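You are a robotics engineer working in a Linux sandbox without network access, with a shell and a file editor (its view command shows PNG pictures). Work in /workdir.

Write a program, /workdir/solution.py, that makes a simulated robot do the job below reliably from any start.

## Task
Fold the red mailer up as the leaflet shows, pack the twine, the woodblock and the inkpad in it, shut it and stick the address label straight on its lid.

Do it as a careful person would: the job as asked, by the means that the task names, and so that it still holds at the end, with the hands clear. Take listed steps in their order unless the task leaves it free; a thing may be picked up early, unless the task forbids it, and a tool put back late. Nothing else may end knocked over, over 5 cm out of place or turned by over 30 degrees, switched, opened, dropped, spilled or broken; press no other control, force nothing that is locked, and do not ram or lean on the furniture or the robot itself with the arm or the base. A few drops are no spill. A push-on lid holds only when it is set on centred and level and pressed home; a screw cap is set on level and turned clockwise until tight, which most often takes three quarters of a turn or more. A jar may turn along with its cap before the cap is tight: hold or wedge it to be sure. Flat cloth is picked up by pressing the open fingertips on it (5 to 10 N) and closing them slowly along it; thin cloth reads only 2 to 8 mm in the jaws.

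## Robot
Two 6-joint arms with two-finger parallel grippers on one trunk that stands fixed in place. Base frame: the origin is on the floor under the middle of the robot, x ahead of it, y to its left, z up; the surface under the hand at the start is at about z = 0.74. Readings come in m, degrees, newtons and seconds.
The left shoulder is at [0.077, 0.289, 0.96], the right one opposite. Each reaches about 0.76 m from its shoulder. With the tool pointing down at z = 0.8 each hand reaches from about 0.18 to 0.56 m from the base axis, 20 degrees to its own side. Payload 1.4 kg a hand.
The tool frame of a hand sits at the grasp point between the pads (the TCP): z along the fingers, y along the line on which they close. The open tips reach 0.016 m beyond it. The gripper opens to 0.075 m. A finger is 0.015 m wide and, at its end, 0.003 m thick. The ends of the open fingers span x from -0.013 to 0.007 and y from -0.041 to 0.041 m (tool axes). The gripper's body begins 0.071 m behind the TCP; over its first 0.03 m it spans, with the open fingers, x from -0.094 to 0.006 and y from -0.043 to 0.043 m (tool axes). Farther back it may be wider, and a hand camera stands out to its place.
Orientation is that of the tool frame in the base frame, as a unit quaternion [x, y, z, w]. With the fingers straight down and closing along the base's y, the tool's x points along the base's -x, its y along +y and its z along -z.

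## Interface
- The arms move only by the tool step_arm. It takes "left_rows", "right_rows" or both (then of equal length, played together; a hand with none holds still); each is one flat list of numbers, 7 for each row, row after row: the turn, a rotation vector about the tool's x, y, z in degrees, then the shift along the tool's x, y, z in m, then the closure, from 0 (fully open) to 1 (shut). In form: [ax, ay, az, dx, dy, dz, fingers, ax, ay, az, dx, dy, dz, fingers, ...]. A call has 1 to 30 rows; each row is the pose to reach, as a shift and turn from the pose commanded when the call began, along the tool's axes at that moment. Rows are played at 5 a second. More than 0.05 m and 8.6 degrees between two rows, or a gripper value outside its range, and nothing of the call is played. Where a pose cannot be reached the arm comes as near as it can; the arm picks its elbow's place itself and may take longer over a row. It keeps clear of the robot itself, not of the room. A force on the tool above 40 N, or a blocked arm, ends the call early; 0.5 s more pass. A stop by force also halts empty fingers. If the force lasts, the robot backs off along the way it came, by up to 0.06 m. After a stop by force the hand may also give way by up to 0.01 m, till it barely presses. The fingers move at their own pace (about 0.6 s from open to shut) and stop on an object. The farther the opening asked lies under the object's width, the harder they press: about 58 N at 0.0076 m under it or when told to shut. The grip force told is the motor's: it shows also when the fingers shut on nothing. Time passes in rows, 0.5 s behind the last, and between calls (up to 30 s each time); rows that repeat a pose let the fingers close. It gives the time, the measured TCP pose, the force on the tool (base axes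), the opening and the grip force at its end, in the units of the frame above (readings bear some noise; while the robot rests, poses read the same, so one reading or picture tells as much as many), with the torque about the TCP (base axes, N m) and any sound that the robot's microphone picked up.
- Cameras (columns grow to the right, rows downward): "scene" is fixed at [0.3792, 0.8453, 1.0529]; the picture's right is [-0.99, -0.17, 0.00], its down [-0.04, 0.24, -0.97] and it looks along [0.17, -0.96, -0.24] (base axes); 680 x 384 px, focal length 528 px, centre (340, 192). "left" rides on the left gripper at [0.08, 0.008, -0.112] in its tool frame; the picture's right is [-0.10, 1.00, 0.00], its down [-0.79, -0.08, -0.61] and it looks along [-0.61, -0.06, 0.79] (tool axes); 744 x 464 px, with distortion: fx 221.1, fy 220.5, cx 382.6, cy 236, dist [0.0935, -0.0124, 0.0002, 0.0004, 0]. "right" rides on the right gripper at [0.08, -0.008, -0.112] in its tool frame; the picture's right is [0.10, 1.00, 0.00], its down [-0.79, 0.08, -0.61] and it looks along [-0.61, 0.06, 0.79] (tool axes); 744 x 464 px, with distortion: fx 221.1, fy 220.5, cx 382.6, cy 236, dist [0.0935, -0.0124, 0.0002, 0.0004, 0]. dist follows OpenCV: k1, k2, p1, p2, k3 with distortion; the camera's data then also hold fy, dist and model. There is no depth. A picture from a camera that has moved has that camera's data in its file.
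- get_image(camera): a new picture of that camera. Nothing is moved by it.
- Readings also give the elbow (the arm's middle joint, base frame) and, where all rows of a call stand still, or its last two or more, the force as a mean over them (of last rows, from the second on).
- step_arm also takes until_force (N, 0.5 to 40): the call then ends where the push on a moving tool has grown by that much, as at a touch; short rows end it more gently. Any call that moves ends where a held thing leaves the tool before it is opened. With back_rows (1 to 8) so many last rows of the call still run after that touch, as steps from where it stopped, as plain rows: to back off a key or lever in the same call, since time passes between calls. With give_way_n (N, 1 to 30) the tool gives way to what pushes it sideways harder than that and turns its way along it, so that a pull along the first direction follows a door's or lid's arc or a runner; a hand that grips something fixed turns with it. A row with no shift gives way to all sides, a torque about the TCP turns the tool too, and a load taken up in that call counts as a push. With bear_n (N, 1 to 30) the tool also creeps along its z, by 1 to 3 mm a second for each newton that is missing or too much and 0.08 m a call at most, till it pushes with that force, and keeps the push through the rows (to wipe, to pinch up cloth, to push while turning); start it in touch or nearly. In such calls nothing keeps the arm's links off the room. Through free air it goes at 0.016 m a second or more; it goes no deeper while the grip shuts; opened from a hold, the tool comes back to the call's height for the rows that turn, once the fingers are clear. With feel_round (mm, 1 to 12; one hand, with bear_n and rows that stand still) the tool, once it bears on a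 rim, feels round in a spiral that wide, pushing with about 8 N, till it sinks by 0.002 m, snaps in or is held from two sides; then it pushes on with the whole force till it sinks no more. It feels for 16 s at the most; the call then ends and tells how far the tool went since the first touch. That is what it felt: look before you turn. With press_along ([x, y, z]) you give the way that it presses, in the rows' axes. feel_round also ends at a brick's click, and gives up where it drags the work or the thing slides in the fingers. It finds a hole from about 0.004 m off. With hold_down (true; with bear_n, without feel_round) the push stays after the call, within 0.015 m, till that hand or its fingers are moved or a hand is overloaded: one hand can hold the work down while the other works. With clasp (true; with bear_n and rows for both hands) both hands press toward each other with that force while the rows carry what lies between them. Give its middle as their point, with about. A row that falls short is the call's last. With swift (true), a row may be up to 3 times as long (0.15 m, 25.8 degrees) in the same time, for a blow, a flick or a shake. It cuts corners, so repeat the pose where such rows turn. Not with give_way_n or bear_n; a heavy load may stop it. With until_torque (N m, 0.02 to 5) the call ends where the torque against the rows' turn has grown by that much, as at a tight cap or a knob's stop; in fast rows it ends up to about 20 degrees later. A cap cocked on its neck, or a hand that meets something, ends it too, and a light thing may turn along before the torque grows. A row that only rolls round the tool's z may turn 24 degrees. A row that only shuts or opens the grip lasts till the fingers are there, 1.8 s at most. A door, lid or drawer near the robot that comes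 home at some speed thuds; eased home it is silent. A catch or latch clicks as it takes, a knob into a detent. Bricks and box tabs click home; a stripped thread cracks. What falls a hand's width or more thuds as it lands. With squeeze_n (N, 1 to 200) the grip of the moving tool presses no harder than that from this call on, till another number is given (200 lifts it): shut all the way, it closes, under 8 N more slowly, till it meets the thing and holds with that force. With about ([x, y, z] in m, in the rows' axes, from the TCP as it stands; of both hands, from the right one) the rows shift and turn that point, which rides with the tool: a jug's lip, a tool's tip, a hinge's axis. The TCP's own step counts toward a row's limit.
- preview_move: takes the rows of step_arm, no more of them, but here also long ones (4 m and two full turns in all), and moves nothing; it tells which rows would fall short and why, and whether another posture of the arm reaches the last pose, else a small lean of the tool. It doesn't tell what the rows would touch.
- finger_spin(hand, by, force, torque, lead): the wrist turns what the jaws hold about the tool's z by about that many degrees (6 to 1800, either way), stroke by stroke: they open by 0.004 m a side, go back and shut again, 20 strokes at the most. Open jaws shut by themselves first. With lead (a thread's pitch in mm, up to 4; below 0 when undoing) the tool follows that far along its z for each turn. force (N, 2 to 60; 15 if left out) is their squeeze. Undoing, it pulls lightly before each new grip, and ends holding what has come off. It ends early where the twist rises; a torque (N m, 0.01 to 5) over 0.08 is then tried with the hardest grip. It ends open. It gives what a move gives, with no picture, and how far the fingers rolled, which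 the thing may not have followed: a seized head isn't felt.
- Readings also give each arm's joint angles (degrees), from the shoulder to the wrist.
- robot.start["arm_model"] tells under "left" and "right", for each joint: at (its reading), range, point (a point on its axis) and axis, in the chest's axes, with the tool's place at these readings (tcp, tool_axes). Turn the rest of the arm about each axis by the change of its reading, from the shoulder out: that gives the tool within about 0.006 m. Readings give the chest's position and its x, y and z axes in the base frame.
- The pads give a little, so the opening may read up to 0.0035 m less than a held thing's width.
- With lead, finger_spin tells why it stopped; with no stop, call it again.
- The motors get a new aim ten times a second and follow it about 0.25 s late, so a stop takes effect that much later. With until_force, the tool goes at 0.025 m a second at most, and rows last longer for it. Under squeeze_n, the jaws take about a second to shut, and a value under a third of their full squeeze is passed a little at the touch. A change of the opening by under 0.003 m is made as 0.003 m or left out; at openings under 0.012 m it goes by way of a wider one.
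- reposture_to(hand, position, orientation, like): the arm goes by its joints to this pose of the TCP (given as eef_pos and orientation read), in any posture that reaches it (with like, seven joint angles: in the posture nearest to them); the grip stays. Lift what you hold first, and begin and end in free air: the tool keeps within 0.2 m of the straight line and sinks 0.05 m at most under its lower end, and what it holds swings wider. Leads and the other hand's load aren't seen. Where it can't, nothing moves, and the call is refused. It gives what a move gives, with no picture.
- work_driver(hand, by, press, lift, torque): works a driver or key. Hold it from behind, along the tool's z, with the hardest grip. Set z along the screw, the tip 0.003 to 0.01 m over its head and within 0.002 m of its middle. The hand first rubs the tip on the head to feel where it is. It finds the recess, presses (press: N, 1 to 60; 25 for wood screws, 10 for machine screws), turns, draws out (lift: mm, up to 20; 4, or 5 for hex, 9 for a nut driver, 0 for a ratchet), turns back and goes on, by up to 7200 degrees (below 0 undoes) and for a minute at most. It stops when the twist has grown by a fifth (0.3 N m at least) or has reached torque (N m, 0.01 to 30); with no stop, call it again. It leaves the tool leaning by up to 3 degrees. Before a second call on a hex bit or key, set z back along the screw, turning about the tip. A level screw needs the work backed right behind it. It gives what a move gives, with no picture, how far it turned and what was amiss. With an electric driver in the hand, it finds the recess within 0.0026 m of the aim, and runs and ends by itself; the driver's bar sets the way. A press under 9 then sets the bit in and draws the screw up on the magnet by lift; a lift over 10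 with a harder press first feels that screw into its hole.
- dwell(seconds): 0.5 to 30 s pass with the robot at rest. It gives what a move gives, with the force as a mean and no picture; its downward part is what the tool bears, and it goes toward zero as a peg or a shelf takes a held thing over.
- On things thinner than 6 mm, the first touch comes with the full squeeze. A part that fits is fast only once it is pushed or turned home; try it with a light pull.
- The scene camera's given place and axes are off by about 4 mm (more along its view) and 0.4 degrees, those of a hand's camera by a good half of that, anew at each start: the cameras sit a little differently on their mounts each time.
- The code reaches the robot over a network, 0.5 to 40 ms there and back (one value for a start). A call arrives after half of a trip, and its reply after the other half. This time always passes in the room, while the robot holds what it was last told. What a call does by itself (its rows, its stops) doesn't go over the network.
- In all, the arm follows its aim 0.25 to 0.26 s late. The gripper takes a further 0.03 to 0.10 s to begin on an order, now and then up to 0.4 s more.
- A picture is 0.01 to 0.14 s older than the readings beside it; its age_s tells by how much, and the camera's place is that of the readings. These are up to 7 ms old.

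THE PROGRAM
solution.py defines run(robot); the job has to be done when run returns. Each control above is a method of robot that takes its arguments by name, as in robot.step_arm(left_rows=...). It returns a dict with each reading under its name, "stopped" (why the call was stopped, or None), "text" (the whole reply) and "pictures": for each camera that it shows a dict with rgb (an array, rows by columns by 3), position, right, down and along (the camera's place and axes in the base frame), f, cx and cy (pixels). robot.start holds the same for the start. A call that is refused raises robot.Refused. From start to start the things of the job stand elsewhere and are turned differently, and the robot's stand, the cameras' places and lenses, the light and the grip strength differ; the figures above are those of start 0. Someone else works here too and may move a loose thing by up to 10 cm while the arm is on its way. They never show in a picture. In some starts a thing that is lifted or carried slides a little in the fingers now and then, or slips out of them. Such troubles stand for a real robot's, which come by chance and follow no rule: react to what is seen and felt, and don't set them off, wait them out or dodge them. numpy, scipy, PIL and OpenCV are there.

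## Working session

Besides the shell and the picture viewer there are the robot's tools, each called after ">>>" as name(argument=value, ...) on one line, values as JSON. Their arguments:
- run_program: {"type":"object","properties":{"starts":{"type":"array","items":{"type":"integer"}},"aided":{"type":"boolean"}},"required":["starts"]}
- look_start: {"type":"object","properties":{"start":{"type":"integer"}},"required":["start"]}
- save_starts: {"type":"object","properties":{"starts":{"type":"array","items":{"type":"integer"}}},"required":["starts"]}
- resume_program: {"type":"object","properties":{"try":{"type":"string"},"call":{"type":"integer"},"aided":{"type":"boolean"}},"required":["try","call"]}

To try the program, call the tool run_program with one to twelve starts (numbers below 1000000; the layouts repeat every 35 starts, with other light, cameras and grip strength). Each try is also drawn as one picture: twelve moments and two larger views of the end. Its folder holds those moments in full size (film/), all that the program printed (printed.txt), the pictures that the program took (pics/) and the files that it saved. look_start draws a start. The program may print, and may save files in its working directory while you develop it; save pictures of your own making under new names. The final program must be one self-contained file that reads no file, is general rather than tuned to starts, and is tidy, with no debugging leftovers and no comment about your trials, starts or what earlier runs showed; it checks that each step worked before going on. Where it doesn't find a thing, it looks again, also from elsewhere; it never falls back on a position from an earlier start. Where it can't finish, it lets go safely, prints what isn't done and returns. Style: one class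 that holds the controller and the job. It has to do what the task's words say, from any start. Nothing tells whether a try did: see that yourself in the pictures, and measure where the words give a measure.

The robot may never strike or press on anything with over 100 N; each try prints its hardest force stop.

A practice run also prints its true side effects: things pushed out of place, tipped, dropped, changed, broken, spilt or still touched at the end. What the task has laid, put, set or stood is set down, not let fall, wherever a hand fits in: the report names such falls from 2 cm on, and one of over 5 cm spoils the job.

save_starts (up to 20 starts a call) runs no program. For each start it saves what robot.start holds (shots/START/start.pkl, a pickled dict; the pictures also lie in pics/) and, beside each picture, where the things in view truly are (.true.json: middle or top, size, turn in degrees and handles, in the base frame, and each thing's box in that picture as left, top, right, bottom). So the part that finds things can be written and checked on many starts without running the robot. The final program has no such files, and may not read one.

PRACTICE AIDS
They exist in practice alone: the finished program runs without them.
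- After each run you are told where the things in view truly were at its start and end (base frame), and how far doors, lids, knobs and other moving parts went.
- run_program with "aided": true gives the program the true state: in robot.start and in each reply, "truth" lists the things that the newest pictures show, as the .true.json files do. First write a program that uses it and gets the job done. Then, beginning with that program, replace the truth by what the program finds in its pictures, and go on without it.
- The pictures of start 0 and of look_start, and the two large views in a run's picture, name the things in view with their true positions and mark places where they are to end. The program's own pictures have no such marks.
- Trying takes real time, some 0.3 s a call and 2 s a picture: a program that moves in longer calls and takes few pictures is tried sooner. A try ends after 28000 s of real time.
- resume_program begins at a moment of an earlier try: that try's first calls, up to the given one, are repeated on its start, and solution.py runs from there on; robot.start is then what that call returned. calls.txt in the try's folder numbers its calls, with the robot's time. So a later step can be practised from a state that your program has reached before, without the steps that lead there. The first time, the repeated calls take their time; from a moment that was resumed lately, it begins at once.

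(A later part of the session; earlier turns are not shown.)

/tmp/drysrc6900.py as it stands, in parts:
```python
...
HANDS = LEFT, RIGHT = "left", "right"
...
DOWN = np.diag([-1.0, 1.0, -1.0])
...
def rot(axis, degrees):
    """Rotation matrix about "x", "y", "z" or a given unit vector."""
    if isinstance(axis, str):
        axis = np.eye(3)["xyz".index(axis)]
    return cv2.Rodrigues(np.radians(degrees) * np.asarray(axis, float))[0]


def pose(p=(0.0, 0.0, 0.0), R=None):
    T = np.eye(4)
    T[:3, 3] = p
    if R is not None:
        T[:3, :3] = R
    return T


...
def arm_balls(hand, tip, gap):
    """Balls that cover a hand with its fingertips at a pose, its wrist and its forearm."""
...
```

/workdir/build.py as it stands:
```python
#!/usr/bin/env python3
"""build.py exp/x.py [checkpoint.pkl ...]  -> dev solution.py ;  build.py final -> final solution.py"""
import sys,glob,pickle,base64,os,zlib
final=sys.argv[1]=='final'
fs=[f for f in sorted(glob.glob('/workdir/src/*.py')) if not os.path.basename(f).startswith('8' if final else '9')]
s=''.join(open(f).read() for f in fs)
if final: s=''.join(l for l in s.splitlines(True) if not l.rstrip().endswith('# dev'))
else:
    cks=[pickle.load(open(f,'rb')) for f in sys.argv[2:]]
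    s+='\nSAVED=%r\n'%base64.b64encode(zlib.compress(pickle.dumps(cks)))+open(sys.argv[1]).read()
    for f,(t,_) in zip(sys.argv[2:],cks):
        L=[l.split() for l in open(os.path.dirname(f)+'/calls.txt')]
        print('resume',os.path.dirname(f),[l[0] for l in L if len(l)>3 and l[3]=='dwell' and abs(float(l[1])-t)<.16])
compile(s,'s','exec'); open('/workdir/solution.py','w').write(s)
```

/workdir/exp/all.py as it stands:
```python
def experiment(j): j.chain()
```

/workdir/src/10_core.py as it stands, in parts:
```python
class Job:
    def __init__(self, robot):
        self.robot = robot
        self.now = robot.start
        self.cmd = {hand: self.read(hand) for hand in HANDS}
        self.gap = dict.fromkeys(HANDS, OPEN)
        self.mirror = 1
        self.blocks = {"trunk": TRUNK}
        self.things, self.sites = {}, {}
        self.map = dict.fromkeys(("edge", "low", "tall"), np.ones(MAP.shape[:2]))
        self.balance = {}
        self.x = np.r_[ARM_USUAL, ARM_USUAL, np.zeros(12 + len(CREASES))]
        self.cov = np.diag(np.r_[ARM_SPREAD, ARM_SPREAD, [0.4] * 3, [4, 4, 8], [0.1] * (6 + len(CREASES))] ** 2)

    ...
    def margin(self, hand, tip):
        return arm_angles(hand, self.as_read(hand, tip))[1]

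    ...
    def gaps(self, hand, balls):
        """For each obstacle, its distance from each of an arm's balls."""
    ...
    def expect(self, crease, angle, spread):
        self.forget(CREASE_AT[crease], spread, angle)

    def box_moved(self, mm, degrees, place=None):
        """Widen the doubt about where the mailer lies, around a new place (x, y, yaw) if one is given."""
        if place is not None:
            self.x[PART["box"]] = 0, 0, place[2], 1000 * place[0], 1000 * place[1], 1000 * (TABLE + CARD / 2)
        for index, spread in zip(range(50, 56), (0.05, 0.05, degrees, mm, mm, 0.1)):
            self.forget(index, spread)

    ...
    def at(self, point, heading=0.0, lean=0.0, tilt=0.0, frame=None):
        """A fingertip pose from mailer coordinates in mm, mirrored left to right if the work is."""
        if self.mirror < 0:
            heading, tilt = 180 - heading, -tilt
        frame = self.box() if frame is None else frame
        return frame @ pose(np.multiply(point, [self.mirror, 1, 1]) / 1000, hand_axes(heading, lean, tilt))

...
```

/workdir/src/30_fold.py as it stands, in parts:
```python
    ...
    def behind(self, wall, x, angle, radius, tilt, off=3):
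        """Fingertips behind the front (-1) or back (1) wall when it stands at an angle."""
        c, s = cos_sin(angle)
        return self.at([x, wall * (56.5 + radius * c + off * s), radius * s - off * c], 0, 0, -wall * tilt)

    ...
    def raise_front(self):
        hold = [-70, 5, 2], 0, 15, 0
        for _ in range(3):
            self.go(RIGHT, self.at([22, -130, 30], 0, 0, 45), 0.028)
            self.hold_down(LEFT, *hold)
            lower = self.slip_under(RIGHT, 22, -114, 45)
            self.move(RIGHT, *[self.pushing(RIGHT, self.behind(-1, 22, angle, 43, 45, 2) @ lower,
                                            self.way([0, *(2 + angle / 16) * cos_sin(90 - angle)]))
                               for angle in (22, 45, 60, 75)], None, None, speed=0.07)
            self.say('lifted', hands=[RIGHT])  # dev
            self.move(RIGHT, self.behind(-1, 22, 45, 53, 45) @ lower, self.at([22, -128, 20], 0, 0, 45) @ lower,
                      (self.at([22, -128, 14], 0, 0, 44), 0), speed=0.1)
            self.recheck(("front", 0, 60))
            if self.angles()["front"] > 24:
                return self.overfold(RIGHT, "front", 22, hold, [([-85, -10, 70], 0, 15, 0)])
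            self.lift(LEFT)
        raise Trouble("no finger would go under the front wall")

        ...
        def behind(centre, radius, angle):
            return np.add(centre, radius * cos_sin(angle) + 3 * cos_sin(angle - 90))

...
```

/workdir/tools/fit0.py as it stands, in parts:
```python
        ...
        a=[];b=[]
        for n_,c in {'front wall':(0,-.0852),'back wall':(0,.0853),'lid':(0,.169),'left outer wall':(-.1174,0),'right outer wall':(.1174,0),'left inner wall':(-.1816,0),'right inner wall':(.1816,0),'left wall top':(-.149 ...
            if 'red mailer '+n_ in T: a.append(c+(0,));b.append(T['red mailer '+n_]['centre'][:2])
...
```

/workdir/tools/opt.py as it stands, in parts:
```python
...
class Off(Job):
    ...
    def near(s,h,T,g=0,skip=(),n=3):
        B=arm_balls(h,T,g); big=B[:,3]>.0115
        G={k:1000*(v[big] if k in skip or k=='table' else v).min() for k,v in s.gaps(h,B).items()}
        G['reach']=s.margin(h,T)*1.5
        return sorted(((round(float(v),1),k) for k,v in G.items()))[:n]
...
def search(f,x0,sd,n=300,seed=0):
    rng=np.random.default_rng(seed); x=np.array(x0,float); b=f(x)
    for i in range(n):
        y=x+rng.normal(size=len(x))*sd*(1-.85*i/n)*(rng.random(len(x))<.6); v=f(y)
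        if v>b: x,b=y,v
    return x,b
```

```bash
cd /workdir && sed -n 268,365p src/10_core.py; sed -n 1,20p src/30_fold.py; cat src/02_state.py src/70_work.py src/80_dev.py src/90_main.py
```

```text
        shift = steps[best[1] + 4] + 0.25 * (after - before)[best] / np.maximum((2 * fall - before - after)[best], 1e-6)
        return np.flatnonzero(good), points[good], (at + shift[:, None] * normal)[good], normal[good]

    def edge_equations(self, view, x, reach):
        """Misses of the model's outline in a picture (pixels), and how they change with the estimate."""
        view["pose"] = camera = self.camera_pose(view, x)
        frames = panel_frames(self.box(x), self.angles(x))
        found, points, pixels, normals = self.find_edges(view, frames, reach)
        at = project(view, points)
        slope = np.stack([((project(view, points + 1e-4 * d) - at) * normals).sum(1) / 1e-4 for d in np.eye(3)], 1)
        J = np.zeros((len(found), len(x)))
        part = PART[view["camera"]]
        for k in range(part.start, part.stop):
            nudged = self.camera_pose(view, x + 0.01 * (np.arange(len(x)) == k))
            J[:, k] = ((apply(camera @ inv(nudged), points) - points) * slope).sum(1) / 0.01
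        J[:, 50:53] = np.radians(np.cross(points - frames["base"][:3, 3], slope))
        J[:, 53:56] = slope / 1000
        for name in CREASES:
            _, hinge, axis, _ = PANELS[name]
            carried = np.isin(EDGE_PANEL[found], [n for n in CREASES if name in lineage(n)])
            swing = np.cross(frames[name][:3, :3] @ axis, points - apply(frames[name], hinge))
            J[:, CREASE_AT[name]] = carried * np.radians((swing * slope).sum(1))
        trust = np.where(EDGE_CUT[found], 1.0, 0.5)
        return np.nan_to_num(((pixels - at) * normals).sum(1) * trust), np.nan_to_num(J * trust[:, None])

    def fit(self, views, reach=12):
        """Update the estimate with pictures of the mailer. Returns how many edge points agree with it.

        Each picture has six more unknowns of its own, for how the arm's joints give at that moment."""
        size, parts = len(self.x), [PART[view["camera"]].start + np.arange(6) for view in views]
        prior = np.linalg.inv(block_diag(self.cov, *(np.diag(view["slack"] ** 2) for view in views)))
        known = np.r_[self.x, np.zeros(6 * len(views))]
        mixes = np.array([np.eye(size, len(known))] * len(views))
        for i, part in enumerate(parts):
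            mixes[i, part, size + 6 * i + np.arange(6)] = 1
        x = known.copy()
        for span in [r for r in (32, 32, 20, 12, 12, 7, 4, 3, 3) if r <= reach]:
            equations = [self.edge_equations(view, mix @ x, span) for view, mix in zip(views, mixes)]
            misses = np.concatenate([miss for miss, _ in equations])
            J = np.concatenate([slopes @ mix for (_, slopes), mix in zip(equations, mixes)])
            weights = 1 / (max(0.6, span / 5) ** 2 + misses ** 2) / 4
            information = prior + J.T @ (weights[:, None] * J)
            x += np.linalg.solve(information, J.T @ (weights * misses) + prior @ (known - x))
        self.x, self.cov = x[:size], np.linalg.inv(information)[:size, :size]
        self.fitted = x[size:], misses  # dev
        for view, mix in zip(views, mixes):
            view["pose"] = self.camera_pose(view, mix @ x)
        return int((np.abs(misses) < 1).sum())

    def likeness(self, views, x):
        frames = panel_frames(self.box(x), self.angles(x))
        return sum(overlap(view, frames) for view in views)

    def look(self, *cameras, scan=()):
        """Take pictures and update the estimate: first by the silhouette, which finds a mailer that was moved and
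        the creases to scan (name, lowest and highest angle), then by the edges."""
        views = [self.view(camera) for camera in cameras or HANDS]
        steady = [view for view in views if view["slack"].max() < 0.7]
        x, best = self.x.copy(), self.likeness(steady, self.x)

        def improve(changes, gain):
            nonlocal x, best
            trials = [np.where(np.arange(len(x)) == index, value, x) for index, value in changes]
            scores = [self.likeness(steady, trial) for trial in trials]
            better = max(scores) > best + gain
            if better:
                x, best = trials[np.argmax(scores)], max(scores)
            return better

        for step in (16, 8, 4):
            for crease, low, high in scan:
                improve([(CREASE_AT[crease], angle) for angle in np.linspace(low, high, 96 // step)], 25)
            while improve([(index, x[index] + way * size) for way in (-1, 1)
                           for index, size in ((52, step / 3), (53, step), (54, step))], 100):
                pass
        if np.abs(x - self.x)[52:55] @ [3, 1, 1] > 10:
            self.box_moved(4, 2, place_of(self.box(x)))
        for crease in set(CREASES) - set(self.flat_panels()):
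            self.cov[CREASE_AT[crease], CREASE_AT[crease]] += 1 if abs(self.angles()[crease]) < 5 else 9
        for crease, _, _ in scan:
            self.expect(crease, x[CREASE_AT[crease]], 4)
        self.fit(views)
        return views

    def at(self, point, heading=0.0, lean=0.0, tilt=0.0, frame=None):
        """A fingertip pose from mailer coordinates in mm, mirrored left to right if the work is."""
        if self.mirror < 0:
            heading, tilt = 180 - heading, -tilt
        frame = self.box() if frame is None else frame
        return frame @ pose(np.multiply(point, [self.mirror, 1, 1]) / 1000, hand_axes(heading, lean, tilt))

    def lid(self, back, angle):
        """The lid's frame: the middle of its crease, z along the lid, y out of its outer face."""
        return panel_frames(self.box(), {"back": back, "lid": angle})["lid"] @ pose([0, 0.114, 0], rot("x", -90))

    def way(self, vector):
        """A direction or force from mailer axes, mirrored likewise."""
        return self.box()[:3, :3] @ np.multiply(vector, [self.mirror, 1, 1])

    # ------------------------------------------------------------------ folding

    def pry(self, hand, edge, side, lean, dip, bear=18, push=9):
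        """Bend a flat flap up far enough for a finger to get under it.

        One finger bears on the card behind the crease, the other grips the flap's edge, and the hand rolls over
        the first. side is 1 if the card lies toward the lid from that edge, else -1; by dip degrees the second finger
        is rolled down onto the table."""
        rim = self.at([*edge, 0])
        into = side * rim[:3, 1]

        def station(spot, gap, roll, push=0.0, bear=0.0):
            tip = pose(spot, rim[:3, :3] @ rot("x", side * roll) @ rot("y", -lean)) @ pose([0, -side * gap / 2, 0])
            return self.pushing(hand, tip, push * into - bear * UP, spot)

        spot = rim[:3, 3] + 0.071 * into + CARD / 2 * UP
        self.go(hand, station(spot + 0.02 * UP, OPEN, -2.8), OPEN)
        self.move(hand, station(spot + 0.006 * UP, OPEN, -2.8), None)
        self.settle(hand, station(spot + 0.006 * UP, OPEN, -2.8))
# The estimate: errors of each arm, of the scene camera, the mailer's pose and its creases (degrees and mm).
# An arm has joint offsets, camera turn and shift, base turn and shift, shoulder length and joint sag.
ARM_SPREAD = np.array([1, 1, 1, 3, 3, 3] + [0.25] * 3 + [2.5] * 3 + [0.4, 0.6, 0.01] + [9, 4, 4] + [2] + [0.05, 0.1, 0.2])
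ARM_USUAL = np.array([0] * 12 + [0, -0.8, 0] + [0] * 4 + [0.05, 0.05, 0.42])
PART = {"left": slice(0, 22), "right": slice(22, 44), "scene": slice(44, 50), "box": slice(50, 56)}
CREASE_AT = {name: 56 + i for i, name in enumerate(CREASES)}
LINK_MASS = np.array([1.3, 0.9, 0.45, 0.4, 0.7])


def camera_mount(hand):
    s = SIDE[hand]
    axes = np.array([[-0.0975 * s, 0.9952, 0], [-0.787, -0.0771 * s, -0.6121], [-0.6092, -0.0597 * s, 0.7908]])
    return pose([0.0795, 0.0078 * s, -0.112], Rotation.from_matrix(axes.T).as_matrix())


def true_tool(hand, errors, q):
    """Where the tool really is when the motors read the angles q."""
    points, axes, T = arm_chain(hand, q)
    centres = np.r_[(points[1:5] + points[2:6]) / 2, [apply(T, [-HAND_OFF, 0, -0.09])]]
    q = q + errors[:6]
    for j in (1, 2, 3):
        lever = LINK_MASS[j - 1:] @ (centres[j - 1:] - points[j])
        q[j] += errors[18 + j] * 9.81 * (lever[0] * axes[j, 1] - lever[1] * axes[j, 0])
    shift = (errors[15:18] + errors[18] * unit(points[1] - points[0])) / 1000
    return pose(points[0] + shift, turned(errors[12:15])) @ pose(-points[0]) @ arm_chain(hand, q)[2]


class Trouble(Exception):
    """A step of the job could not be done."""



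    # ------------------------------------------------------------------ the job

    def steps(self):
        return [("find the things", self.survey),
                ("lay the blank ready", self.lay_ready),
                ("loosen the front wall", self.loosen_front),
                ("raise the back wall", self.raise_back),
                ("raise the front wall", self.raise_front),
                ("fold the right side", self.fold_right),
                ("fold the left side", self.fold_left),
                *[(f"pack the {name}", lambda name=name: self.pack(name)) for name in GOODS],
                ("fold the wings", self.fold_wings),
                ("shut the lid", self.tuck_in),
                ("stick the label on", self.stick_label)]

    def clear_hands(self):
        for hand in HANDS:
            try:
                self.let_go(hand, max(self.now[f"{hand}_finger_gap"] + 0.01, 0.02), 0.03)
                self.park(hand)
            except (Trouble, self.robot.Refused) as trouble:
                print(f"The {hand} hand stays where it is: {trouble}.")

    def work(self):
        steps = self.steps()
        for index, (_, step) in enumerate(steps):
            try:
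                step()
            except (Trouble, self.robot.Refused) as trouble:
                print(f"Stopped, as {trouble}. Not done: {', '.join(name for name, _ in steps[index:])}.")
                break
        self.clear_hands()

import pickle, base64, time, traceback, sys, io, zlib
np.set_printoptions(precision=0, suppress=True, linewidth=220, formatter={'float':lambda v:'%.0f'%v})
TRUE_NAME={'front':'front wall','back':'back wall','lid':'lid','tuck':'tuck flap'}
for _s in ('left','right'):
    TRUE_NAME.update({f'{_s} {a}':f'{_s} {b}' for a,b in {'front ear':'front ear','back ear':'back ear','outer':'outer wall','top':'wall top','inner':'inner wall','wing':'lid wing'}.items()})
SHORT={n:(n if ' ' not in n else n[0].upper()+n.split(' ',1)[1].replace('front ear','fe').replace('back ear','be')) for n in TRUE_NAME}
def draw_model(view, frames, sc=1):
    im=np.ascontiguousarray(view['rgb'].clip(0,255).astype(np.uint8)[:,:,::-1])
    if sc!=1: im=cv2.resize(im,None,fx=sc,fy=sc,interpolation=cv2.INTER_CUBIC)
    P=np.array([apply(frames[n],p) for n,p in zip(EDGE_PANEL,EDGE_POINT)])
    vis=first_hit(frames,view['pose'][:3,3],P)[1]>0.97
    for u in project(view,P[vis]):
        if np.isfinite(u).all() and abs(u).max()<3000: cv2.circle(im,tuple((((u+.5)*sc-.5)*16).astype(int)),12,(255,255,0),-1,cv2.LINE_AA,4)
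    return im
def where(n=2): return '<'.join(f.name for f in traceback.extract_stack()[::-1] if f.name not in ('where','move','play','step_arm','call','look','recheck','<lambda>','fingers','go'))[:22]
class Tap:
    def __init__(s,robot,j): s.r=robot; s.j=j; s.start=robot.start; s.Refused=robot.Refused
    def __getattr__(s,name):
        def call(**k):
            o=getattr(s.r,name)(**k); j=s.j
            if name!='get_image': j.T={}
            j.T.update({t['name']:t for t in o.get('truth',[])}); j.TT.update(j.T)
            if name!='get_image':
                extra=[l for l in o['text'].split('\n') if not l.startswith(('left_','right_','chest','time_s')) and 'joints allow' not in l and 'so far' not in l and 'mean' not in l]
                if extra: print('   !![%.0f]'%o['time_s'],' / '.join(extra).replace('the commanded pose is now the measured one','').replace('approached as far as the arm can','').replace('(the readings are from after the stop)','')[:200],where())
            return o
        return call
class Dev(Job):
    warn=False; n=0; stage=0; lastb=None
    def true_angles(self): return {n:self.T['red mailer '+t]['now'] for n,t in TRUE_NAME.items() if 'red mailer '+t in self.T}
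    def note(self,*a): print('[%.0f]'%self.now['time_s'],*a)
    def seen(self,name,like,place):
        t=self.TT.get('address label' if name=='label' else name)
        e='' if not t else 'err %s %.0f z%.0f tilt%s'%(1000*(place[:2]-t['centre'][:2]),wrap(place[2]-t['yaw'],{'twine':1,'inkpad':90,'woodblock':180}.get(name,360)),1000*t['centre'][2],t['tilt'])
        self.note(' seen',name,'%.2f'%like,1000*place[:2],e)
    def view(self,camera,picture=None):
        v=super().view(camera,picture); self.n+=1; v['n']=self.n
        VIEWS.append({k:a for k,a in v.items() if k not in('rgb','straight','robot')}|{'jpg':cv2.imencode('.jpg',v['rgb'][:,:,::-1].clip(0,255).astype(np.uint8),[1,95])[1],'t':self.now['time_s']})
        return v
    def look(self,*c,scan=()):
        x0,c0=self.x.copy(),self.cov.copy()
        V=super().look(*c,scan=scan); m=self.T.get('red mailer'); A=self.true_angles(); e=self.angles()
        LOOKS.append(dict(n=[v['n'] for v in V],x0=x0,cov0=c0,x=self.x.copy(),scan=scan,T=dict(self.T),t=self.now['time_s'],where=where()))
        d=m and (place_of(self.box())-[*m['centre'][:2],m['yaw']])*[1000,1000,1]
        bad=' '.join('%s %.0f/%.0f'%(SHORT[n],e[n],a) for n,a in A.items() if abs(e[n]-a)>8 and 'top' not in n and 'inner' not in n or n in [s[0] for s in scan])
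        if bad or m and (max(abs(d[:2]))>3 or abs(wrap(d[2]))>2): self.note(' look#%d'%V[0]['n'],where(),'err',d,bad)
        return V
    def show_map(self,V):
        O=np.array([sample(v['rgb'],project(v,MAP)) for v in V]); M=self.map
        im=np.take_along_axis(O,((O[...,0]-O[...,2])/(O.sum(-1)+30)*O[...,0]+.05*O[...,0]).argmax(0)[None,...,None],0)[0].clip(0,255).astype(np.uint8)[:,:,::-1].copy()
        im[abs(M['edge'])<.003]=255,0,0; im[abs(M['low']-.005)<.003]=0,160,0; im[abs(M['tall']+.005)<.003]=255,0,255
        cv2.imwrite('map.jpg',im.transpose(1,0,2)[::-1,::-1])
    def say(self,tag,hands=()):
        ang=self.true_angles(); m=self.T.get('red mailer')
        new={n:a for n,a in ang.items() if abs(a-SHOWN.get(n,0))>1.4}; SHOWN.update(new)
        hs=''.join(' |%s %s F%s g%.1f/%.0f'%(h[0],1000*(inv(self.box())@self.tip(h))[:3,3],np.array(self.now[h+'_contact_force'])@self.box()[:3,:3],1000*self.now[h+'_finger_gap'],self.now[h+'_grip_force']) for h in hands)
        b=m and np.array([1000*m['centre'][0],1000*m['centre'][1],m['yaw'],m['tilt']]); nb=m and (self.lastb is None or abs(b-self.lastb).max()>2.5)
        if nb: self.lastb=b
        self.note(tag+':',' '.join('%s %.0f'%(SHORT[n],a) for n,a in new.items()),'|box %s'%b if nb else '',hs)
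    def rows_to(self,h,st,sp):
        try: return super().rows_to(h,st,sp)
        except Trouble:
            T=[x[0] if isinstance(x,tuple) else x for x in st]; T=[arm_angles(h,self.as_read(h,t)) for t in T if t is not None]
            self.note('REACH',h,*min(T,key=lambda e:e[1]),where()); raise
    def save(self,tag):
        d={k:v for k,v in self.__dict__.items() if k not in('robot','now')}
        self.now=self.robot.dwell(seconds=0.5)
        pickle.dump((self.now['time_s'],d),open(f'ck_{tag}.pkl','wb'))
    def load(self):
        t=self.now['time_s']; tt,d=min(pickle.loads(zlib.decompress(base64.b64decode(SAVED))),key=lambda e:abs(e[0]-t))
        self.__dict__.update(d)
    def chain(self,stop=99):
        for i,(name,step) in enumerate(self.steps()):
            if self.stage<=i<stop:
                self.note('=====',i,name,'real %.0f'%(time.time()-T0)); step(); self.stage=i+1; self.save('%02d'%(i+1))
        if stop==99: self.clear_hands(); self.note('DONE')
def run(robot):
    global T0
    j=Dev(robot); T0=time.time(); j.robot=Tap(robot,j); j.T={t['name']:t for t in robot.start.get('truth',[])}; j.TT=dict(j.T)
    if robot.start['time_s']>0.5: j.load()
    try: experiment(j)
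    except Exception as e: j.note('EXC',repr(e),[f'{f.name}: {f.line[:60]}' for f in traceback.extract_tb(e.__traceback__)[1:] if f.name not in ('move','play','rows_to','chain','<dictcomp>')][-3:])
    for c in (*HANDS,'scene'): cv2.imwrite(f'end_{c}.jpg',draw_model(j.view(c),panel_frames(j.box(),j.angles())))
    SHOWN.clear(); j.say('END real %.0f'%(time.time()-T0))
    m=j.TT.get('red mailer')
    if m: print('  rel',*['%s %s %.0f t%d'%(n[:3],1000*apply(inv(placed([*m['centre'][:2],m['yaw']])),j.TT[n]['centre']),wrap(j.TT[n]['yaw']-m['yaw']),j.TT[n]['tilt']) for n in (*GOODS,'address label') if n in j.TT])
    pickle.dump((VIEWS,LOOKS),open('looks.pkl','wb'))
    sys.stdout=_out; open('log.txt','w').write(_log.getvalue())
SHOWN={};VIEWS=[];LOOKS=[]
_out=sys.stdout;_log=sys.stdout=io.StringIO()

def run(robot):
    Job(robot).work()
```

```bash
cd /workdir && cat tools/opt.py tools/logs.sh tools/lk.py; ls /tmp/all.pkl; V=1 python3 tools/dry.py 1 6 25 2>&1 | cut -c1-200 | tail -50
```

```text
"""offline helpers: from tools.opt import *"""
import glob,sys,pickle,numpy as np,os
src=''.join(open(f).read() for f in sorted(glob.glob('/workdir/src/*.py')) if os.path.basename(f)[0] not in '89')
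exec(src,globals()); np.set_printoptions(precision=1,suppress=True,linewidth=200)
class _R: start=pickle.load(open('/workdir/shots/25/start.pkl','rb'))
class Off(Job):
    def read(s,h): return s.cmd[h] if hasattr(s,"cmd") else Job.read(s,h)
    def real(s,h,T): return T@pose(TIP)
    def as_read(s,h,T): return T@pose(-TIP)
    def put(s,h,T,g=0): s.cmd[h]=T@pose(-TIP); s.gap[h]=g
    def near(s,h,T,g=0,skip=(),n=3):
        B=arm_balls(h,T,g); big=B[:,3]>.0115
        G={k:1000*(v[big] if k in skip or k=='table' else v).min() for k,v in s.gaps(h,B).items()}
        G['reach']=s.margin(h,T)*1.5
        return sorted(((round(float(v),1),k) for k,v in G.items()))[:n]
j=Off(_R())
def search(f,x0,sd,n=300,seed=0):
    rng=np.random.default_rng(seed); x=np.array(x0,float); b=f(x)
    for i in range(n):
        y=x+rng.normal(size=len(x))*sd*(1-.85*i/n)*(rng.random(len(x))<.6); v=f(y)
        if v>b: x,b=y,v
    return x,b
#!/bin/bash
# logs.sh [tail lines] [run number]
cd /workdir; N=${2:-$(ls -d runs/* | sort | tail -1 | cut -c6-8)}
for R in runs/${N}_*; do echo "## $R"; tail -n ${1:-999} $R/log.txt | sed 's/  */ /g; s/\[ /[/g' | cut -c1-330; done
"""from tools.lk import * ; R=Run('051_start25'); R.show([44,60])"""
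import glob,sys,pickle,numpy as np,os
src=''.join(open(f).read() for f in sorted(glob.glob('/workdir/src/*.py')) if os.path.basename(f)[0]!='9')
exec(src,globals()); sys.stdout=_out
class _R: start=pickle.load(open('/workdir/shots/25/start.pkl','rb'))
class Run:
    loaded=()
    def __init__(s,name):
        s.dir=glob.glob('/workdir/runs/%s'%name)[0]; V,L=pickle.load(open(s.dir+'/looks.pkl','rb'))[:2]
        s.V={v['n']:v for v in V}; s.L={l['n'][0]:l for l in L}; s.j=Job(_R())
    def view(s,n,x=None):
        v=dict(s.V[n]); v['rgb']=cv2.imdecode(v['jpg'],1)[:,:,::-1].astype(np.float32)
        if x is not None: v['pose']=s.j.camera_pose(v,x)
        v['robot']=robot_mask(v['rgb']); v['slack']=np.full(6,.01) if v['camera']=='scene' else SLACK*(12 if n in s.loaded else 2)+.2*abs(v.get('lag',0))
        v['straight']=straighten(v); return v
    def pics(s,n,x=None,sc=1):
        l=s.L[n]; x=l['x'] if x is None else x
        return [draw_model(s.view(k,x),panel_frames(s.j.box(x),s.j.angles(x)),sc) for k in l['n'][:2]]
    def show(s,ns,out='/tmp/o.jpg'):
        cv2.imwrite(out,np.vstack([np.hstack(s.pics(n)) for n in ns]))
    def redo(s,n):
        l=s.L[n]; j=s.j; j.x,j.cov=l['x0'].copy(),l['cov0'].copy(); V={s.V[k]['camera']:s.view(k,j.x) for k in l['n']}
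        j.view=lambda c:V[c]; j.look(*V,scan=l['scan']); return j
    def err(s,n,x):
        m=s.L[n]['T']['red mailer']; return (place_of(s.j.box(x))-[*m['centre'][:2],m['yaw']])*[1000,1000,1]
    def true(s,n): T=s.L[n]['T']; return {k:T['red mailer '+t]['now'] for k,t in TRUE_NAME.items() if 'red mailer '+t in T}
/tmp/all.pkl
## layout 25
[8] site [430 0 6] 0.023
[8] site [430 90 -80] 0.018
[8] site [440 -40 -100] 0.025
[8] site [440 -30 -100] 0.017
[11] aside twine [330 370] room 0.055 ease 0.059 120 0 90
[27] aside woodblock [550 280] room 0.051 ease 0.009 0 0 -90
== done 1 lay the blank ready cpu 8 sim 68
== done 2 loosen the front wall cpu 0 sim 88
   CLOSE[122] l {'lid': -30, 'tuck': -30, 'left wing': -13, 'right wing': -18} m40 overfold<raise_back<<m
   CLOSE[132] l {'lid': -18, 'tuck': -19, 'right wing': -18} m50 overfold<raise_back<<m
== done 3 raise the back wall cpu 1 sim 134
   CLOSE[152] r {'arm': -13} m35 overfold<raise_front<<
   CLOSE[153] r {'arm': -13} m35 overfold<raise_front<<
   CLOSE[157] r {'arm': -1} m38 overfold<raise_front<<
== done 4 raise the front wall cpu 4 sim 159
   CLOSE[167] l {'lid': -30, 'tuck': -23, 'left wing': -32} m48 shift<fold_side<fold_r
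== done 5 fold the right side cpu 2 sim 220
[274] seated {'right': True, 'left': True}
== done 6 fold the left side cpu 2 sim 282
```

```bash
cd /workdir && python3 - <<'EOF'
from tools.opt import *
j.box_moved(1,1,np.array([.43,-.02,6])); j.expect('back',88,1)
for s in HANDS: j.expect(f'{s} back ear',-8,1)
def f(p,v=False):
    x,y,h,l,t,rl=p
    L=j.at([x,y,2],h,l,t); j.put(LEFT,L); j.put(RIGHT,pose([.3,-.4,1],DOWN))
    j.expect('front',138,1)
    a=j.near(LEFT,L,0,skip=('base','left outer'),n=2); r=[a[0][0]]
    if v: print(a)
    for st in ((85,45,40),(110,47,34),(125,47,30),(142,47,28)):
        T=j.behind(-1,22,*st)@pose(R=rot('y',-rl)); B=arm_balls(RIGHT,T,0); g=1000*j.gaps(RIGHT,B)['arm'].min(); m=j.margin(RIGHT,T)
        r+=[g,m]
        if v: print(st,g,m)
    return min(r)-0.15*max(0,-70-x)
for p in ([-70,5,0,15,0,0],[-70,5,0,30,0,0],[-70,10,0,30,0,-10],[-70,10,0,25,0,-15]):
    print(p); f(p,True)
x,b=search(f,[-70,5,0,25,0,-5],np.array([5,5,8,5,4,5]),300); print(x,b); f(x,True)
EOF
grep -n "front" runs/051_start25/log.txt | head -20 | cut -c1-220
```

```text
[-70, 5, 0, 15, 0, 0]
[(-0.5, 'front'), (0.7, 'left front ear')]
(85, 45, 40) 53.362604076779995 44.95144469680601
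(110, 47, 34) 30.331780108167823 43.990294346364664
(125, 47, 30) 14.529266766270005 43.10690633119802
(142, 47, 28) 8.141825820146817 43.47213398437046
[-70, 5, 0, 30, 0, 0]
[(-1.7, 'front'), (0.1, 'left front ear')]
(85, 45, 40) 61.526056858750806 44.95144469680601
(110, 47, 34) 30.459280298019724 43.990294346364664
(125, 47, 30) 15.103340951629477 43.10690633119802
(142, 47, 28) 9.126587642785191 43.47213398437046
[-70, 10, 0, 30, 0, -10]
[(2.1, 'left wing'), (2.9, 'lid')]
(85, 45, 40) 77.94754050234786 20.93274717691142
(110, 47, 34) 47.382026024538334 20.780974205052473
(125, 47, 30) 31.532414069245576 20.03119871840694
(142, 47, 28) 23.472421605475343 18.431542652700507
[-70, 10, 0, 25, 0, -15]
[(2.2, 'left wing'), (2.9, 'lid')]
(85, 45, 40) 78.14752545550033 4.501472804742935
(110, 47, 34) 47.094936465264155 -0.9628610325138318
(125, 47, 30) 30.253154779918745 -12.77624140788981
(142, 47, 28) 21.20850782829664 -14.909124565409149
[-65.5  12.7   1.1  23.8   2.5   5.7] 4.1
[(4.1, 'front'), (4.1, 'left wing')]
(85, 45, 40) 55.57602030085415 49.556339879900776
(110, 47, 34) 25.008156258514756 55.647376431291505
(125, 47, 30) 10.649645161032673 54.46707414333669
(142, 47, 28) 6.453764227377798 54.767340777236186
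27:[147] ===== 2 loosen the front wall real 143
28:[151]  look#40 hold_down<loosen_front err [3 -3 0] 
29:[155]  look#42 loosen_front<chain<exp err [2 -3 0] 
30:[167] held: front 24   |r [27 -77 10] F[0 -10 17] g54.0/10
31:[168] pried: front 8   |r [27 -87 31] F[7 4 -2] g75.0/0
32:[171]  look#44 loosen_front<chain<exp err [5 -2 0] 
34:[175] lifted: front 10  
35:[176]  look#46 loosen_front<chain<exp err [3 -1 -0] front 11/10
36:[179]  look#48 hold_down<loosen_front err [3 -1 0] 
37:[182]  look#50 loosen_front<chain<exp err [3 -3 0] 
38:[194] held: front 35   |r [27 -77 10] F[0 -10 15] g53.6/16
39:[195] pried: front 14   |r [25 -87 32] F[6 4 -0] g74.6/0
40:[197]  look#52 loosen_front<chain<exp err [4 -3 0] 
41:[200] under: front 12   |r [30 -101 8] F[2 -1 0] g16.2/0
42:[202] lifted: front 16  
43:[202]  look#54 loosen_front<chain<exp err [3 -2 -0] front 18/16
59:[286] ===== 4 raise the front wall real 321
60:[297]  look#72 hold_down<raise_front< err [1 -2 -1] Lbe -0/-8
61:[301]  look#74 raise_front<chain<expe err [2 -2 -1] Lbe -0/-8
62:[303] under: front 11 back 80 lid -0 Lbe -8   |r [-22 -114 5] F[3 -17 10] g15.4/0
```

```bash
cd /workdir && sed -i 's/hold = \[-70, 5, 2\], 0, 15, 0/hold = [-71, 8, 2], 0, 22, 0/; s/\[(\[-85, -10, 70\], 0, 15, 0)\]/[([-90, -5, 65], 0, 20, 0)]/' src/30_fold.py && sed -i 's/self.things, self.sites = {}, {}/self.things, self.sites, self.seated = {}, {}, {}/' src/10_core.py && V=1 python3 tools/dry.py 1 6 25 18 1 2>&1 | cut -c1-200 | grep -v "'lid'" ; python3 build.py exp/all.py
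```

```text
## layout 25
[8] site [430 0 6] 0.023
[8] site [430 90 -80] 0.018
[8] site [440 -40 -100] 0.025
[8] site [440 -30 -100] 0.017
[11] aside twine [330 370] room 0.055 ease 0.059 120 0 90
[27] aside woodblock [550 280] room 0.051 ease 0.009 0 0 -90
== done 1 lay the blank ready cpu 8 sim 68
== done 2 loosen the front wall cpu 1 sim 88
== done 3 raise the back wall cpu 1 sim 134
   CLOSE[152] r {'arm': 0} m35 overfold<raise_front<<
   CLOSE[153] r {'arm': 0} m35 overfold<raise_front<<
== done 4 raise the front wall cpu 4 sim 159
== done 5 fold the right side cpu 2 sim 220
[274] seated {'right': True, 'left': True}
== done 6 fold the left side cpu 2 sim 282
## layout 18
[7] site [420 -30 6] 0.023
[7] site [440 15 -80] 0.024
[7] site [440 -40 -100] 0.025
[7] site [440 -30 -100] 0.017
[10] aside twine [480 300] room 0.054 ease 0.027 100 0 -60
[31] aside woodblock [325 290] room 0.053 ease 0.075 0 0 -60
== done 1 lay the blank ready cpu 6 sim 63
== done 2 loosen the front wall cpu 1 sim 83
== done 3 raise the back wall cpu 1 sim 128
   CLOSE[146] r {'arm': 0} m43 overfold<raise_front<<
   CLOSE[147] r {'arm': 0} m43 overfold<raise_front<<
== done 4 raise the front wall cpu 5 sim 153
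== done 5 fold the right side cpu 2 sim 213
[268] seated {'right': True, 'left': True}
== done 6 fold the left side cpu 2 sim 275
## layout 1
[8] site [430 30 6] 0.020
[8] site [440 120 -85] 0.015
[8] site [440 -40 -100] 0.025
[8] site [440 -30 -100] 0.017
[11] aside twine [535 345] room 0.054 ease 0.068 100 0 90
[28] aside woodblock [585 270] room 0.053 ease 0.029 180 12 -30
[46] aside inkpad [325 365] room 0.054 ease 0.082 270 0 -60
   CLOSE[75] r {'arm': -23} m50 slide<lay_ready<<modul
== done 1 lay the blank ready cpu 9 sim 81
== done 2 loosen the front wall cpu 1 sim 101
== done 3 raise the back wall cpu 1 sim 147
   CLOSE[165] r {'arm': 0} m27 overfold<raise_front<<
   CLOSE[166] r {'arm': 0} m27 overfold<raise_front<<
== done 4 raise the front wall cpu 4 sim 172
== done 5 fold the right side cpu 3 sim 233
[288] seated {'right': True, 'left': True}
== done 6 fold the left side cpu 2 sim 295
```

>>> run_program(starts=[25,18,3], aided=true)

```text
start 25: the program ran to its end; ended at 97 s after 68 calls; force stops 0; side effects: twine was let fall 2 cm into its place; picture: runs/052_start25/film.png
truly, at the start (base frame, m): red mailer middle [0.436, 0.001, 0.741], turned -109.0 degrees; twine middle [0.38, 0.253, 0.749], turned -106.0 degrees; red mailer inside top [0.44, 0.0, 0.743], turned -109.0 degrees; woodblock middle [0.511, 0.273, 0.749], turned 9.0 degrees; inkpad middle [0.488, 0.34, 0.749], turned -96.0 degrees; address label middle [0.412, -0.366, 0.815], turned -74.0 degrees; red mailer right front ear middle [0.322, -0.076, 0.741], turned to -0.0 degrees (shut 90.0, open 0.0); red mailer right outer wall middle [0.399, -0.111, 0.741], turned to -0.0 degrees (shut 90.0, open 0.0); red mailer right wall top middle [0.389,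 -0.141, 0.741], turned to 0.0 degrees (shut 90.0, open 0.0); red mailer front wall middle [0.355, 0.028, 0.741], turned to 0.0 degrees (shut 90.0, open 0.0); red mailer right inner wall middle [0.379, -0.171, 0.741], turned to 0.0 degrees (shut 90.0, open 0.0); red mailer right back ear middle [0.481, -0.13, 0.741], turned to 0.0 degrees (shut 90.0, open 0.0); red mailer back wall middle [0.517, -0.026, 0.741], turned to -0.0 degrees (shut 90.0, open 0.0); red mailer left front ear middle [0.391, 0.132, 0.741], turned to -0.0 degrees (shut 90.0, open 0.0); red mailer left outer wall middle [0.474, 0.112, 0.741], turned to -0.0 degrees (shut 90.0, open 0.0); red mailer right lid wing middle [0.567, -0.146, 0.741], turned to 0.0 degrees (shut 90.0, open 0.0)
truly, at the end (base frame, m): red mailer middle [0.436, 0.001, 0.741], turned -109.0 degrees; twine middle [0.379, 0.254, 0.749], turned -106.0 degrees; red mailer inside top [0.44, 0.0, 0.743], turned -109.0 degrees; woodblock middle [0.511, 0.273, 0.749], turned 9.0 degrees; inkpad middle [0.488, 0.34, 0.749], turned -96.0 degrees; address label middle [0.412, -0.366, 0.815], turned -74.0 degrees; red mailer back wall middle [0.517, -0.026, 0.741], turned to -0.0 degrees (shut 90.0, open 0.0); red mailer front wall middle [0.355, 0.028, 0.741], turned to 0.0 degrees (shut 90.0, open 0.0); red mailer left outer wall middle [0.474, 0.112, 0.741], turned to -0.0 degrees (shut 90.0, open 0.0); red mailer right outer wall middle [0.399, -0.111, 0.741], turned to -0.0 degrees (shut 90.0, open 0.0); red mailer left back ear middle [0.551, 0.078, 0.741], turned to 0.0 degrees (shut 90.0, open 0.0); red mailer right back ear middle [0.481, -0.13, 0.741], turned to 0.0 degrees (shut 90.0, open 0.0); red mailer left front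 ear middle [0.391, 0.132, 0.741], turned to -0.0 degrees (shut 90.0, open 0.0); red mailer right front ear middle [0.322, -0.076, 0.741], turned to -0.0 degrees (shut 90.0, open 0.0); red mailer left wall top middle [0.484, 0.143, 0.741], turned to 0.0 degrees (shut 90.0, open 0.0); red mailer right wall top middle [0.389, -0.141, 0.741], turned to 0.0 degrees (shut 90.0, open 0.0)
truly, parts that move: red mailer right front ear turns from 90 (shut) to 0 (open) degrees: -0 at the start, -0 to -0 on the way, -0 at the end; red mailer right outer wall turns from 90 (shut) to 0 (open) degrees: -0 at the start, -0 to -0 on the way, -0 at the end; red mailer right wall top turns from 90 (shut) to 0 (open) degrees: 0 at the start, 0 to 0 on the way, 0 at the end; red mailer front wall turns from 90 (shut) to 0 (open) degrees: 0 at the start, 0 to 0 on the way, 0 at the end; red mailer right inner wall turns from 90 (shut) to 0 (open) degrees: 0 at the start, 0 to 0 on the way, 0 at the end; red mailer right back ear turns from 90 (shut) to 0 (open) degrees: 0 at the start, 0 to 0 on the way, 0 at the end; red mailer back wall turns from 90 (shut) to 0 (open) degrees: -0 at the start, -0 to -0 on the way, -0 at the end; red mailer left front ear turns from 90 (shut) to 0 (open) degrees: -0 at the start, -0 to -0 on the way, -0 at the end

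start 18: the program ran to its end; ended at 304 s after 213 calls; force stops 0; side effects: none; picture: runs/052_start18/film.png
truly, at the start (base frame, m): red mailer middle [0.412, -0.105, 0.741], turned -5.0 degrees; twine middle [0.256, 0.166, 0.749], turned -22.0 degrees; red mailer inside top [0.412, -0.101, 0.743], turned -5.0 degrees; woodblock middle [0.309, 0.249, 0.749], turned 77.0 degrees; inkpad middle [0.532, 0.226, 0.749], turned -88.0 degrees; address label middle [0.517, -0.427, 0.815], turned -65.0 degrees; red mailer left lid wing middle [0.328, 0.073, 0.741], turned to 0.0 degrees (shut 90.0, open 0.0); red mailer left front ear middle [0.296, -0.18, 0.741], turned to -0.0 degrees (shut 90.0, open 0.0); red mailer front wall middle [0.405, -0.19, 0.741], turned to 0.0 degrees (shut 90.0, open 0.0); red mailer lid middle [0.425, 0.064, 0.741], turned to -0.0 degrees (shut 90.0, open 0.0); red mailer left back ear middle [0.309, -0.012, 0.741], turned to 0.0 degrees (shut 90.0, open 0.0); red mailer left outer wall middle [0.295, -0.095, 0.741], turned to -0.0 degrees (shut 90.0, open 0.0); red mailer tuck flap middle [0.432, 0.144, 0.741], turned to -0.0 degrees (shut 90.0, open 0.0); red mailer left wall top middle [0.262, -0.093, 0.741], turned to 0.0 degrees (shut 90.0, open 0.0); red mailer left inner wall middle [0.231, -0.09, 0.741], turned to 0.0 degrees (shut 90.0, open 0.0); red mailer back wall middle [0.419, -0.019, 0.741], turned to -0.0 degrees (shut 90.0, open 0.0)
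truly, at the end (base frame, m): red mailer middle [0.351, 0.07, 0.741], turned 39.0 degrees; twine middle [0.495, 0.297, 0.749], turned 2.0 degrees; red mailer inside top [0.349, 0.073, 0.743], turned 39.0 degrees; woodblock middle [0.309, 0.249, 0.749], turned 77.0 degrees; inkpad middle [0.556, 0.231, 0.749], turned -88.0 degrees; address label middle [0.517, -0.427, 0.815], turned -65.0 degrees; red mailer left outer wall middle [0.26, -0.003, 0.742], turned to 0.1 degrees (shut 90.0, open 0.0); red mailer left wall top middle [0.234, -0.023, 0.742], turned to 0.1 degrees (shut 90.0, open 0.0); red mailer left front ear middle [0.311, -0.056, 0.763], turned to -0.6 degrees (shut 90.0, open 0.0); red mailer left back ear middle [0.224, 0.059, 0.768], turned to -26.8 degrees (shut 90.0, open 0.0); red mailer left inner wall middle [0.209, -0.043, 0.742], turned to -0.0 degrees (shut 90.0, open 0.0); red mailer left lid wing middle [0.232, 0.062, 0.855], turned to 0.1 degrees (shut 90.0, open 0.0); red mailer back wall middle [0.314, 0.117, 0.77], turned to 83.5 degrees (shut 90.0, open 0.0); red mailer front wall middle [0.397, 0.012, 0.764], turned to 52.9 degrees (shut 90.0, open 0.0); red mailer lid middle [0.309, 0.123, 0.854], turned to 1.3 degrees (shut 90.0, open 0.0); red mailer right front ear middle [0.483, 0.081, 0.764], turned to 0.0 degrees (shut 90.0, open 0.0)
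truly, parts that move: red mailer left lid wing turns from 90 (shut) to 0 (open) degrees: 0 at the start, 0 to 0.1 on the way, 0.1 at the end; red mailer left front ear turns from 90 (shut) to 0 (open) degrees: -0 at the start, -0.6 to -0 on the way, -0.6 at the end; red mailer front wall turns from 90 (shut) to 0 (open) degrees: 0 at the start, 0 to 108.6 on the way, 52.9 at the end; red mailer lid turns from 90 (shut) to 0 (open) degrees: -0 at the start, -0 to 10.4 on the way, 1.3 at the end; red mailer left back ear turns from 90 (shut) to 0 (open) degrees: 0 at the start, -57 to 0.1 on the way, -26.8 at the end; red mailer left outer wall turns from 90 (shut) to 0 (open) degrees: -0 at the start, -0 to 1 on the way, 0.1 at the end; red mailer tuck flap turns from 90 (shut) to 0 (open) degrees: -0 at the start, -20.7 to 25.8 on the way, -2.7 at the end; red mailer left wall top turns from 90 (shut) to 0 (open) degrees: 0 at the start, 0 to 0.1 on the way, 0.1 at the end

start 3: the program ran to its end; ended at 333 s after 229 calls; force stops 1, the hardest at 40 N; side effects: none; picture: runs/052_start3/film.png
truly, at the start (base frame, m): red mailer middle [0.359, -0.118, 0.741], turned -93.0 degrees; twine middle [0.274, 0.153, 0.749], turned -117.0 degrees; red mailer inside top [0.363, -0.118, 0.743], turned -93.0 degrees; woodblock middle [0.401, 0.207, 0.749], turned 101.0 degrees; inkpad middle [0.562, 0.115, 0.749], turned 58.0 degrees; address label middle [0.489, -0.397, 0.815], turned -98.0 degrees; red mailer right outer wall middle [0.352, -0.235, 0.741], turned to -0.0 degrees (shut 90.0, open 0.0); red mailer back wall middle [0.444, -0.122, 0.741], turned to -0.0 degrees (shut 90.0, open 0.0); red mailer right wall top middle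 [0.35, -0.267, 0.741], turned to 0.0 degrees (shut 90.0, open 0.0); red mailer front wall middle [0.274, -0.113, 0.741], turned to 0.0 degrees (shut 90.0, open 0.0); red mailer right back ear middle [0.437, -0.232, 0.741], turned to 0.0 degrees (shut 90.0, open 0.0); red mailer right front ear middle [0.269, -0.223, 0.741], turned to -0.0 degrees (shut 90.0, open 0.0); red mailer right inner wall middle [0.349, -0.299, 0.741], turned to 0.0 degrees (shut 90.0, open 0.0); red mailer left outer wall middle [0.365, 0.0, 0.741], turned to -0.0 degrees (shut 90.0, open 0.0); red mailer lid middle [0.528, -0.127, 0.741], turned to -0.0 degrees (shut 90.0, open 0.0); red mailer right lid wing middle [0.523, -0.225, 0.741], turned to 0.0 degrees (shut 90.0, open 0.0)
truly, at the end (base frame, m): red mailer middle [0.436, -0.088, 0.741], turned 17.0 degrees; red mailer inside top [0.435, -0.084, 0.743], turned 17.0 degrees; woodblock middle [0.554, 0.257, 0.749], turned -89.0 degrees; inkpad middle [0.608, 0.157, 0.749], turned 61.0 degrees; address label middle [0.489, -0.398, 0.815], turned -98.0 degrees; red mailer left outer wall middle [0.324, -0.121, 0.742], turned to 0.8 degrees (shut 90.0, open 0.0); red mailer left back ear middle [0.313, -0.055, 0.768], turned to -15.2 degrees (shut 90.0, open 0.0); red mailer front wall middle [0.459, -0.166, 0.756], turned to 29.8 degrees (shut 90.0, open 0.0); red mailer left wall top middle [0.293, -0.131, 0.742], turned to 0.0 degrees (shut 90.0, open 0.0); red mailer left front ear middle [0.354, -0.196, 0.756], turned to 1.4 degrees (shut 90.0, open 0.0); red mailer back wall middle [0.419, -0.03, 0.77], turned to 83.1 degrees (shut 90.0, open 0.0); red mailer left inner wall middle [0.262, -0.14, 0.743], turned to -0.0 degrees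 (shut 90.0, open 0.0); red mailer left lid wing middle [0.326, -0.062, 0.854], turned to -0.3 degrees (shut 90.0, open 0.0); red mailer lid middle [0.42, -0.034, 0.854], turned to 14.9 degrees (shut 90.0, open 0.0); red mailer right outer wall middle [0.549, -0.054, 0.742], turned to 0.0 degrees (shut 90.0, open 0.0); label feeder middle [0.531, -0.404, 0.777], turned -98.0 degrees
truly, parts that move: red mailer right outer wall turns from 90 (shut) to 0 (open) degrees: -0 at the start, -0 to 0.2 on the way, 0 at the end; red mailer back wall turns from 90 (shut) to 0 (open) degrees: -0 at the start, -0.1 to 151.1 on the way, 83.1 at the end; red mailer right wall top turns from 90 (shut) to 0 (open) degrees: 0 at the start, 0 to 0 on the way, 0 at the end; red mailer front wall turns from 90 (shut) to 0 (open) degrees: 0 at the start, 0 to 63.9 on the way, 29.8 at the end; red mailer right back ear turns from 90 (shut) to 0 (open) degrees: 0 at the start, -37.8 to 0.3 on the way, -14.5 at the end; red mailer right front ear turns from 90 (shut) to 0 (open) degrees: -0 at the start, -0 to 0.1 on the way, -0 at the end; red mailer right inner wall turns from 90 (shut) to 0 (open) degrees: 0 at the start, 0 to 0 on the way, 0 at the end; red mailer left outer wall turns from 90 (shut) to 0 (open) degrees: -0 at the start, -0 to 4.5 on the way, 0.8 at the end
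```

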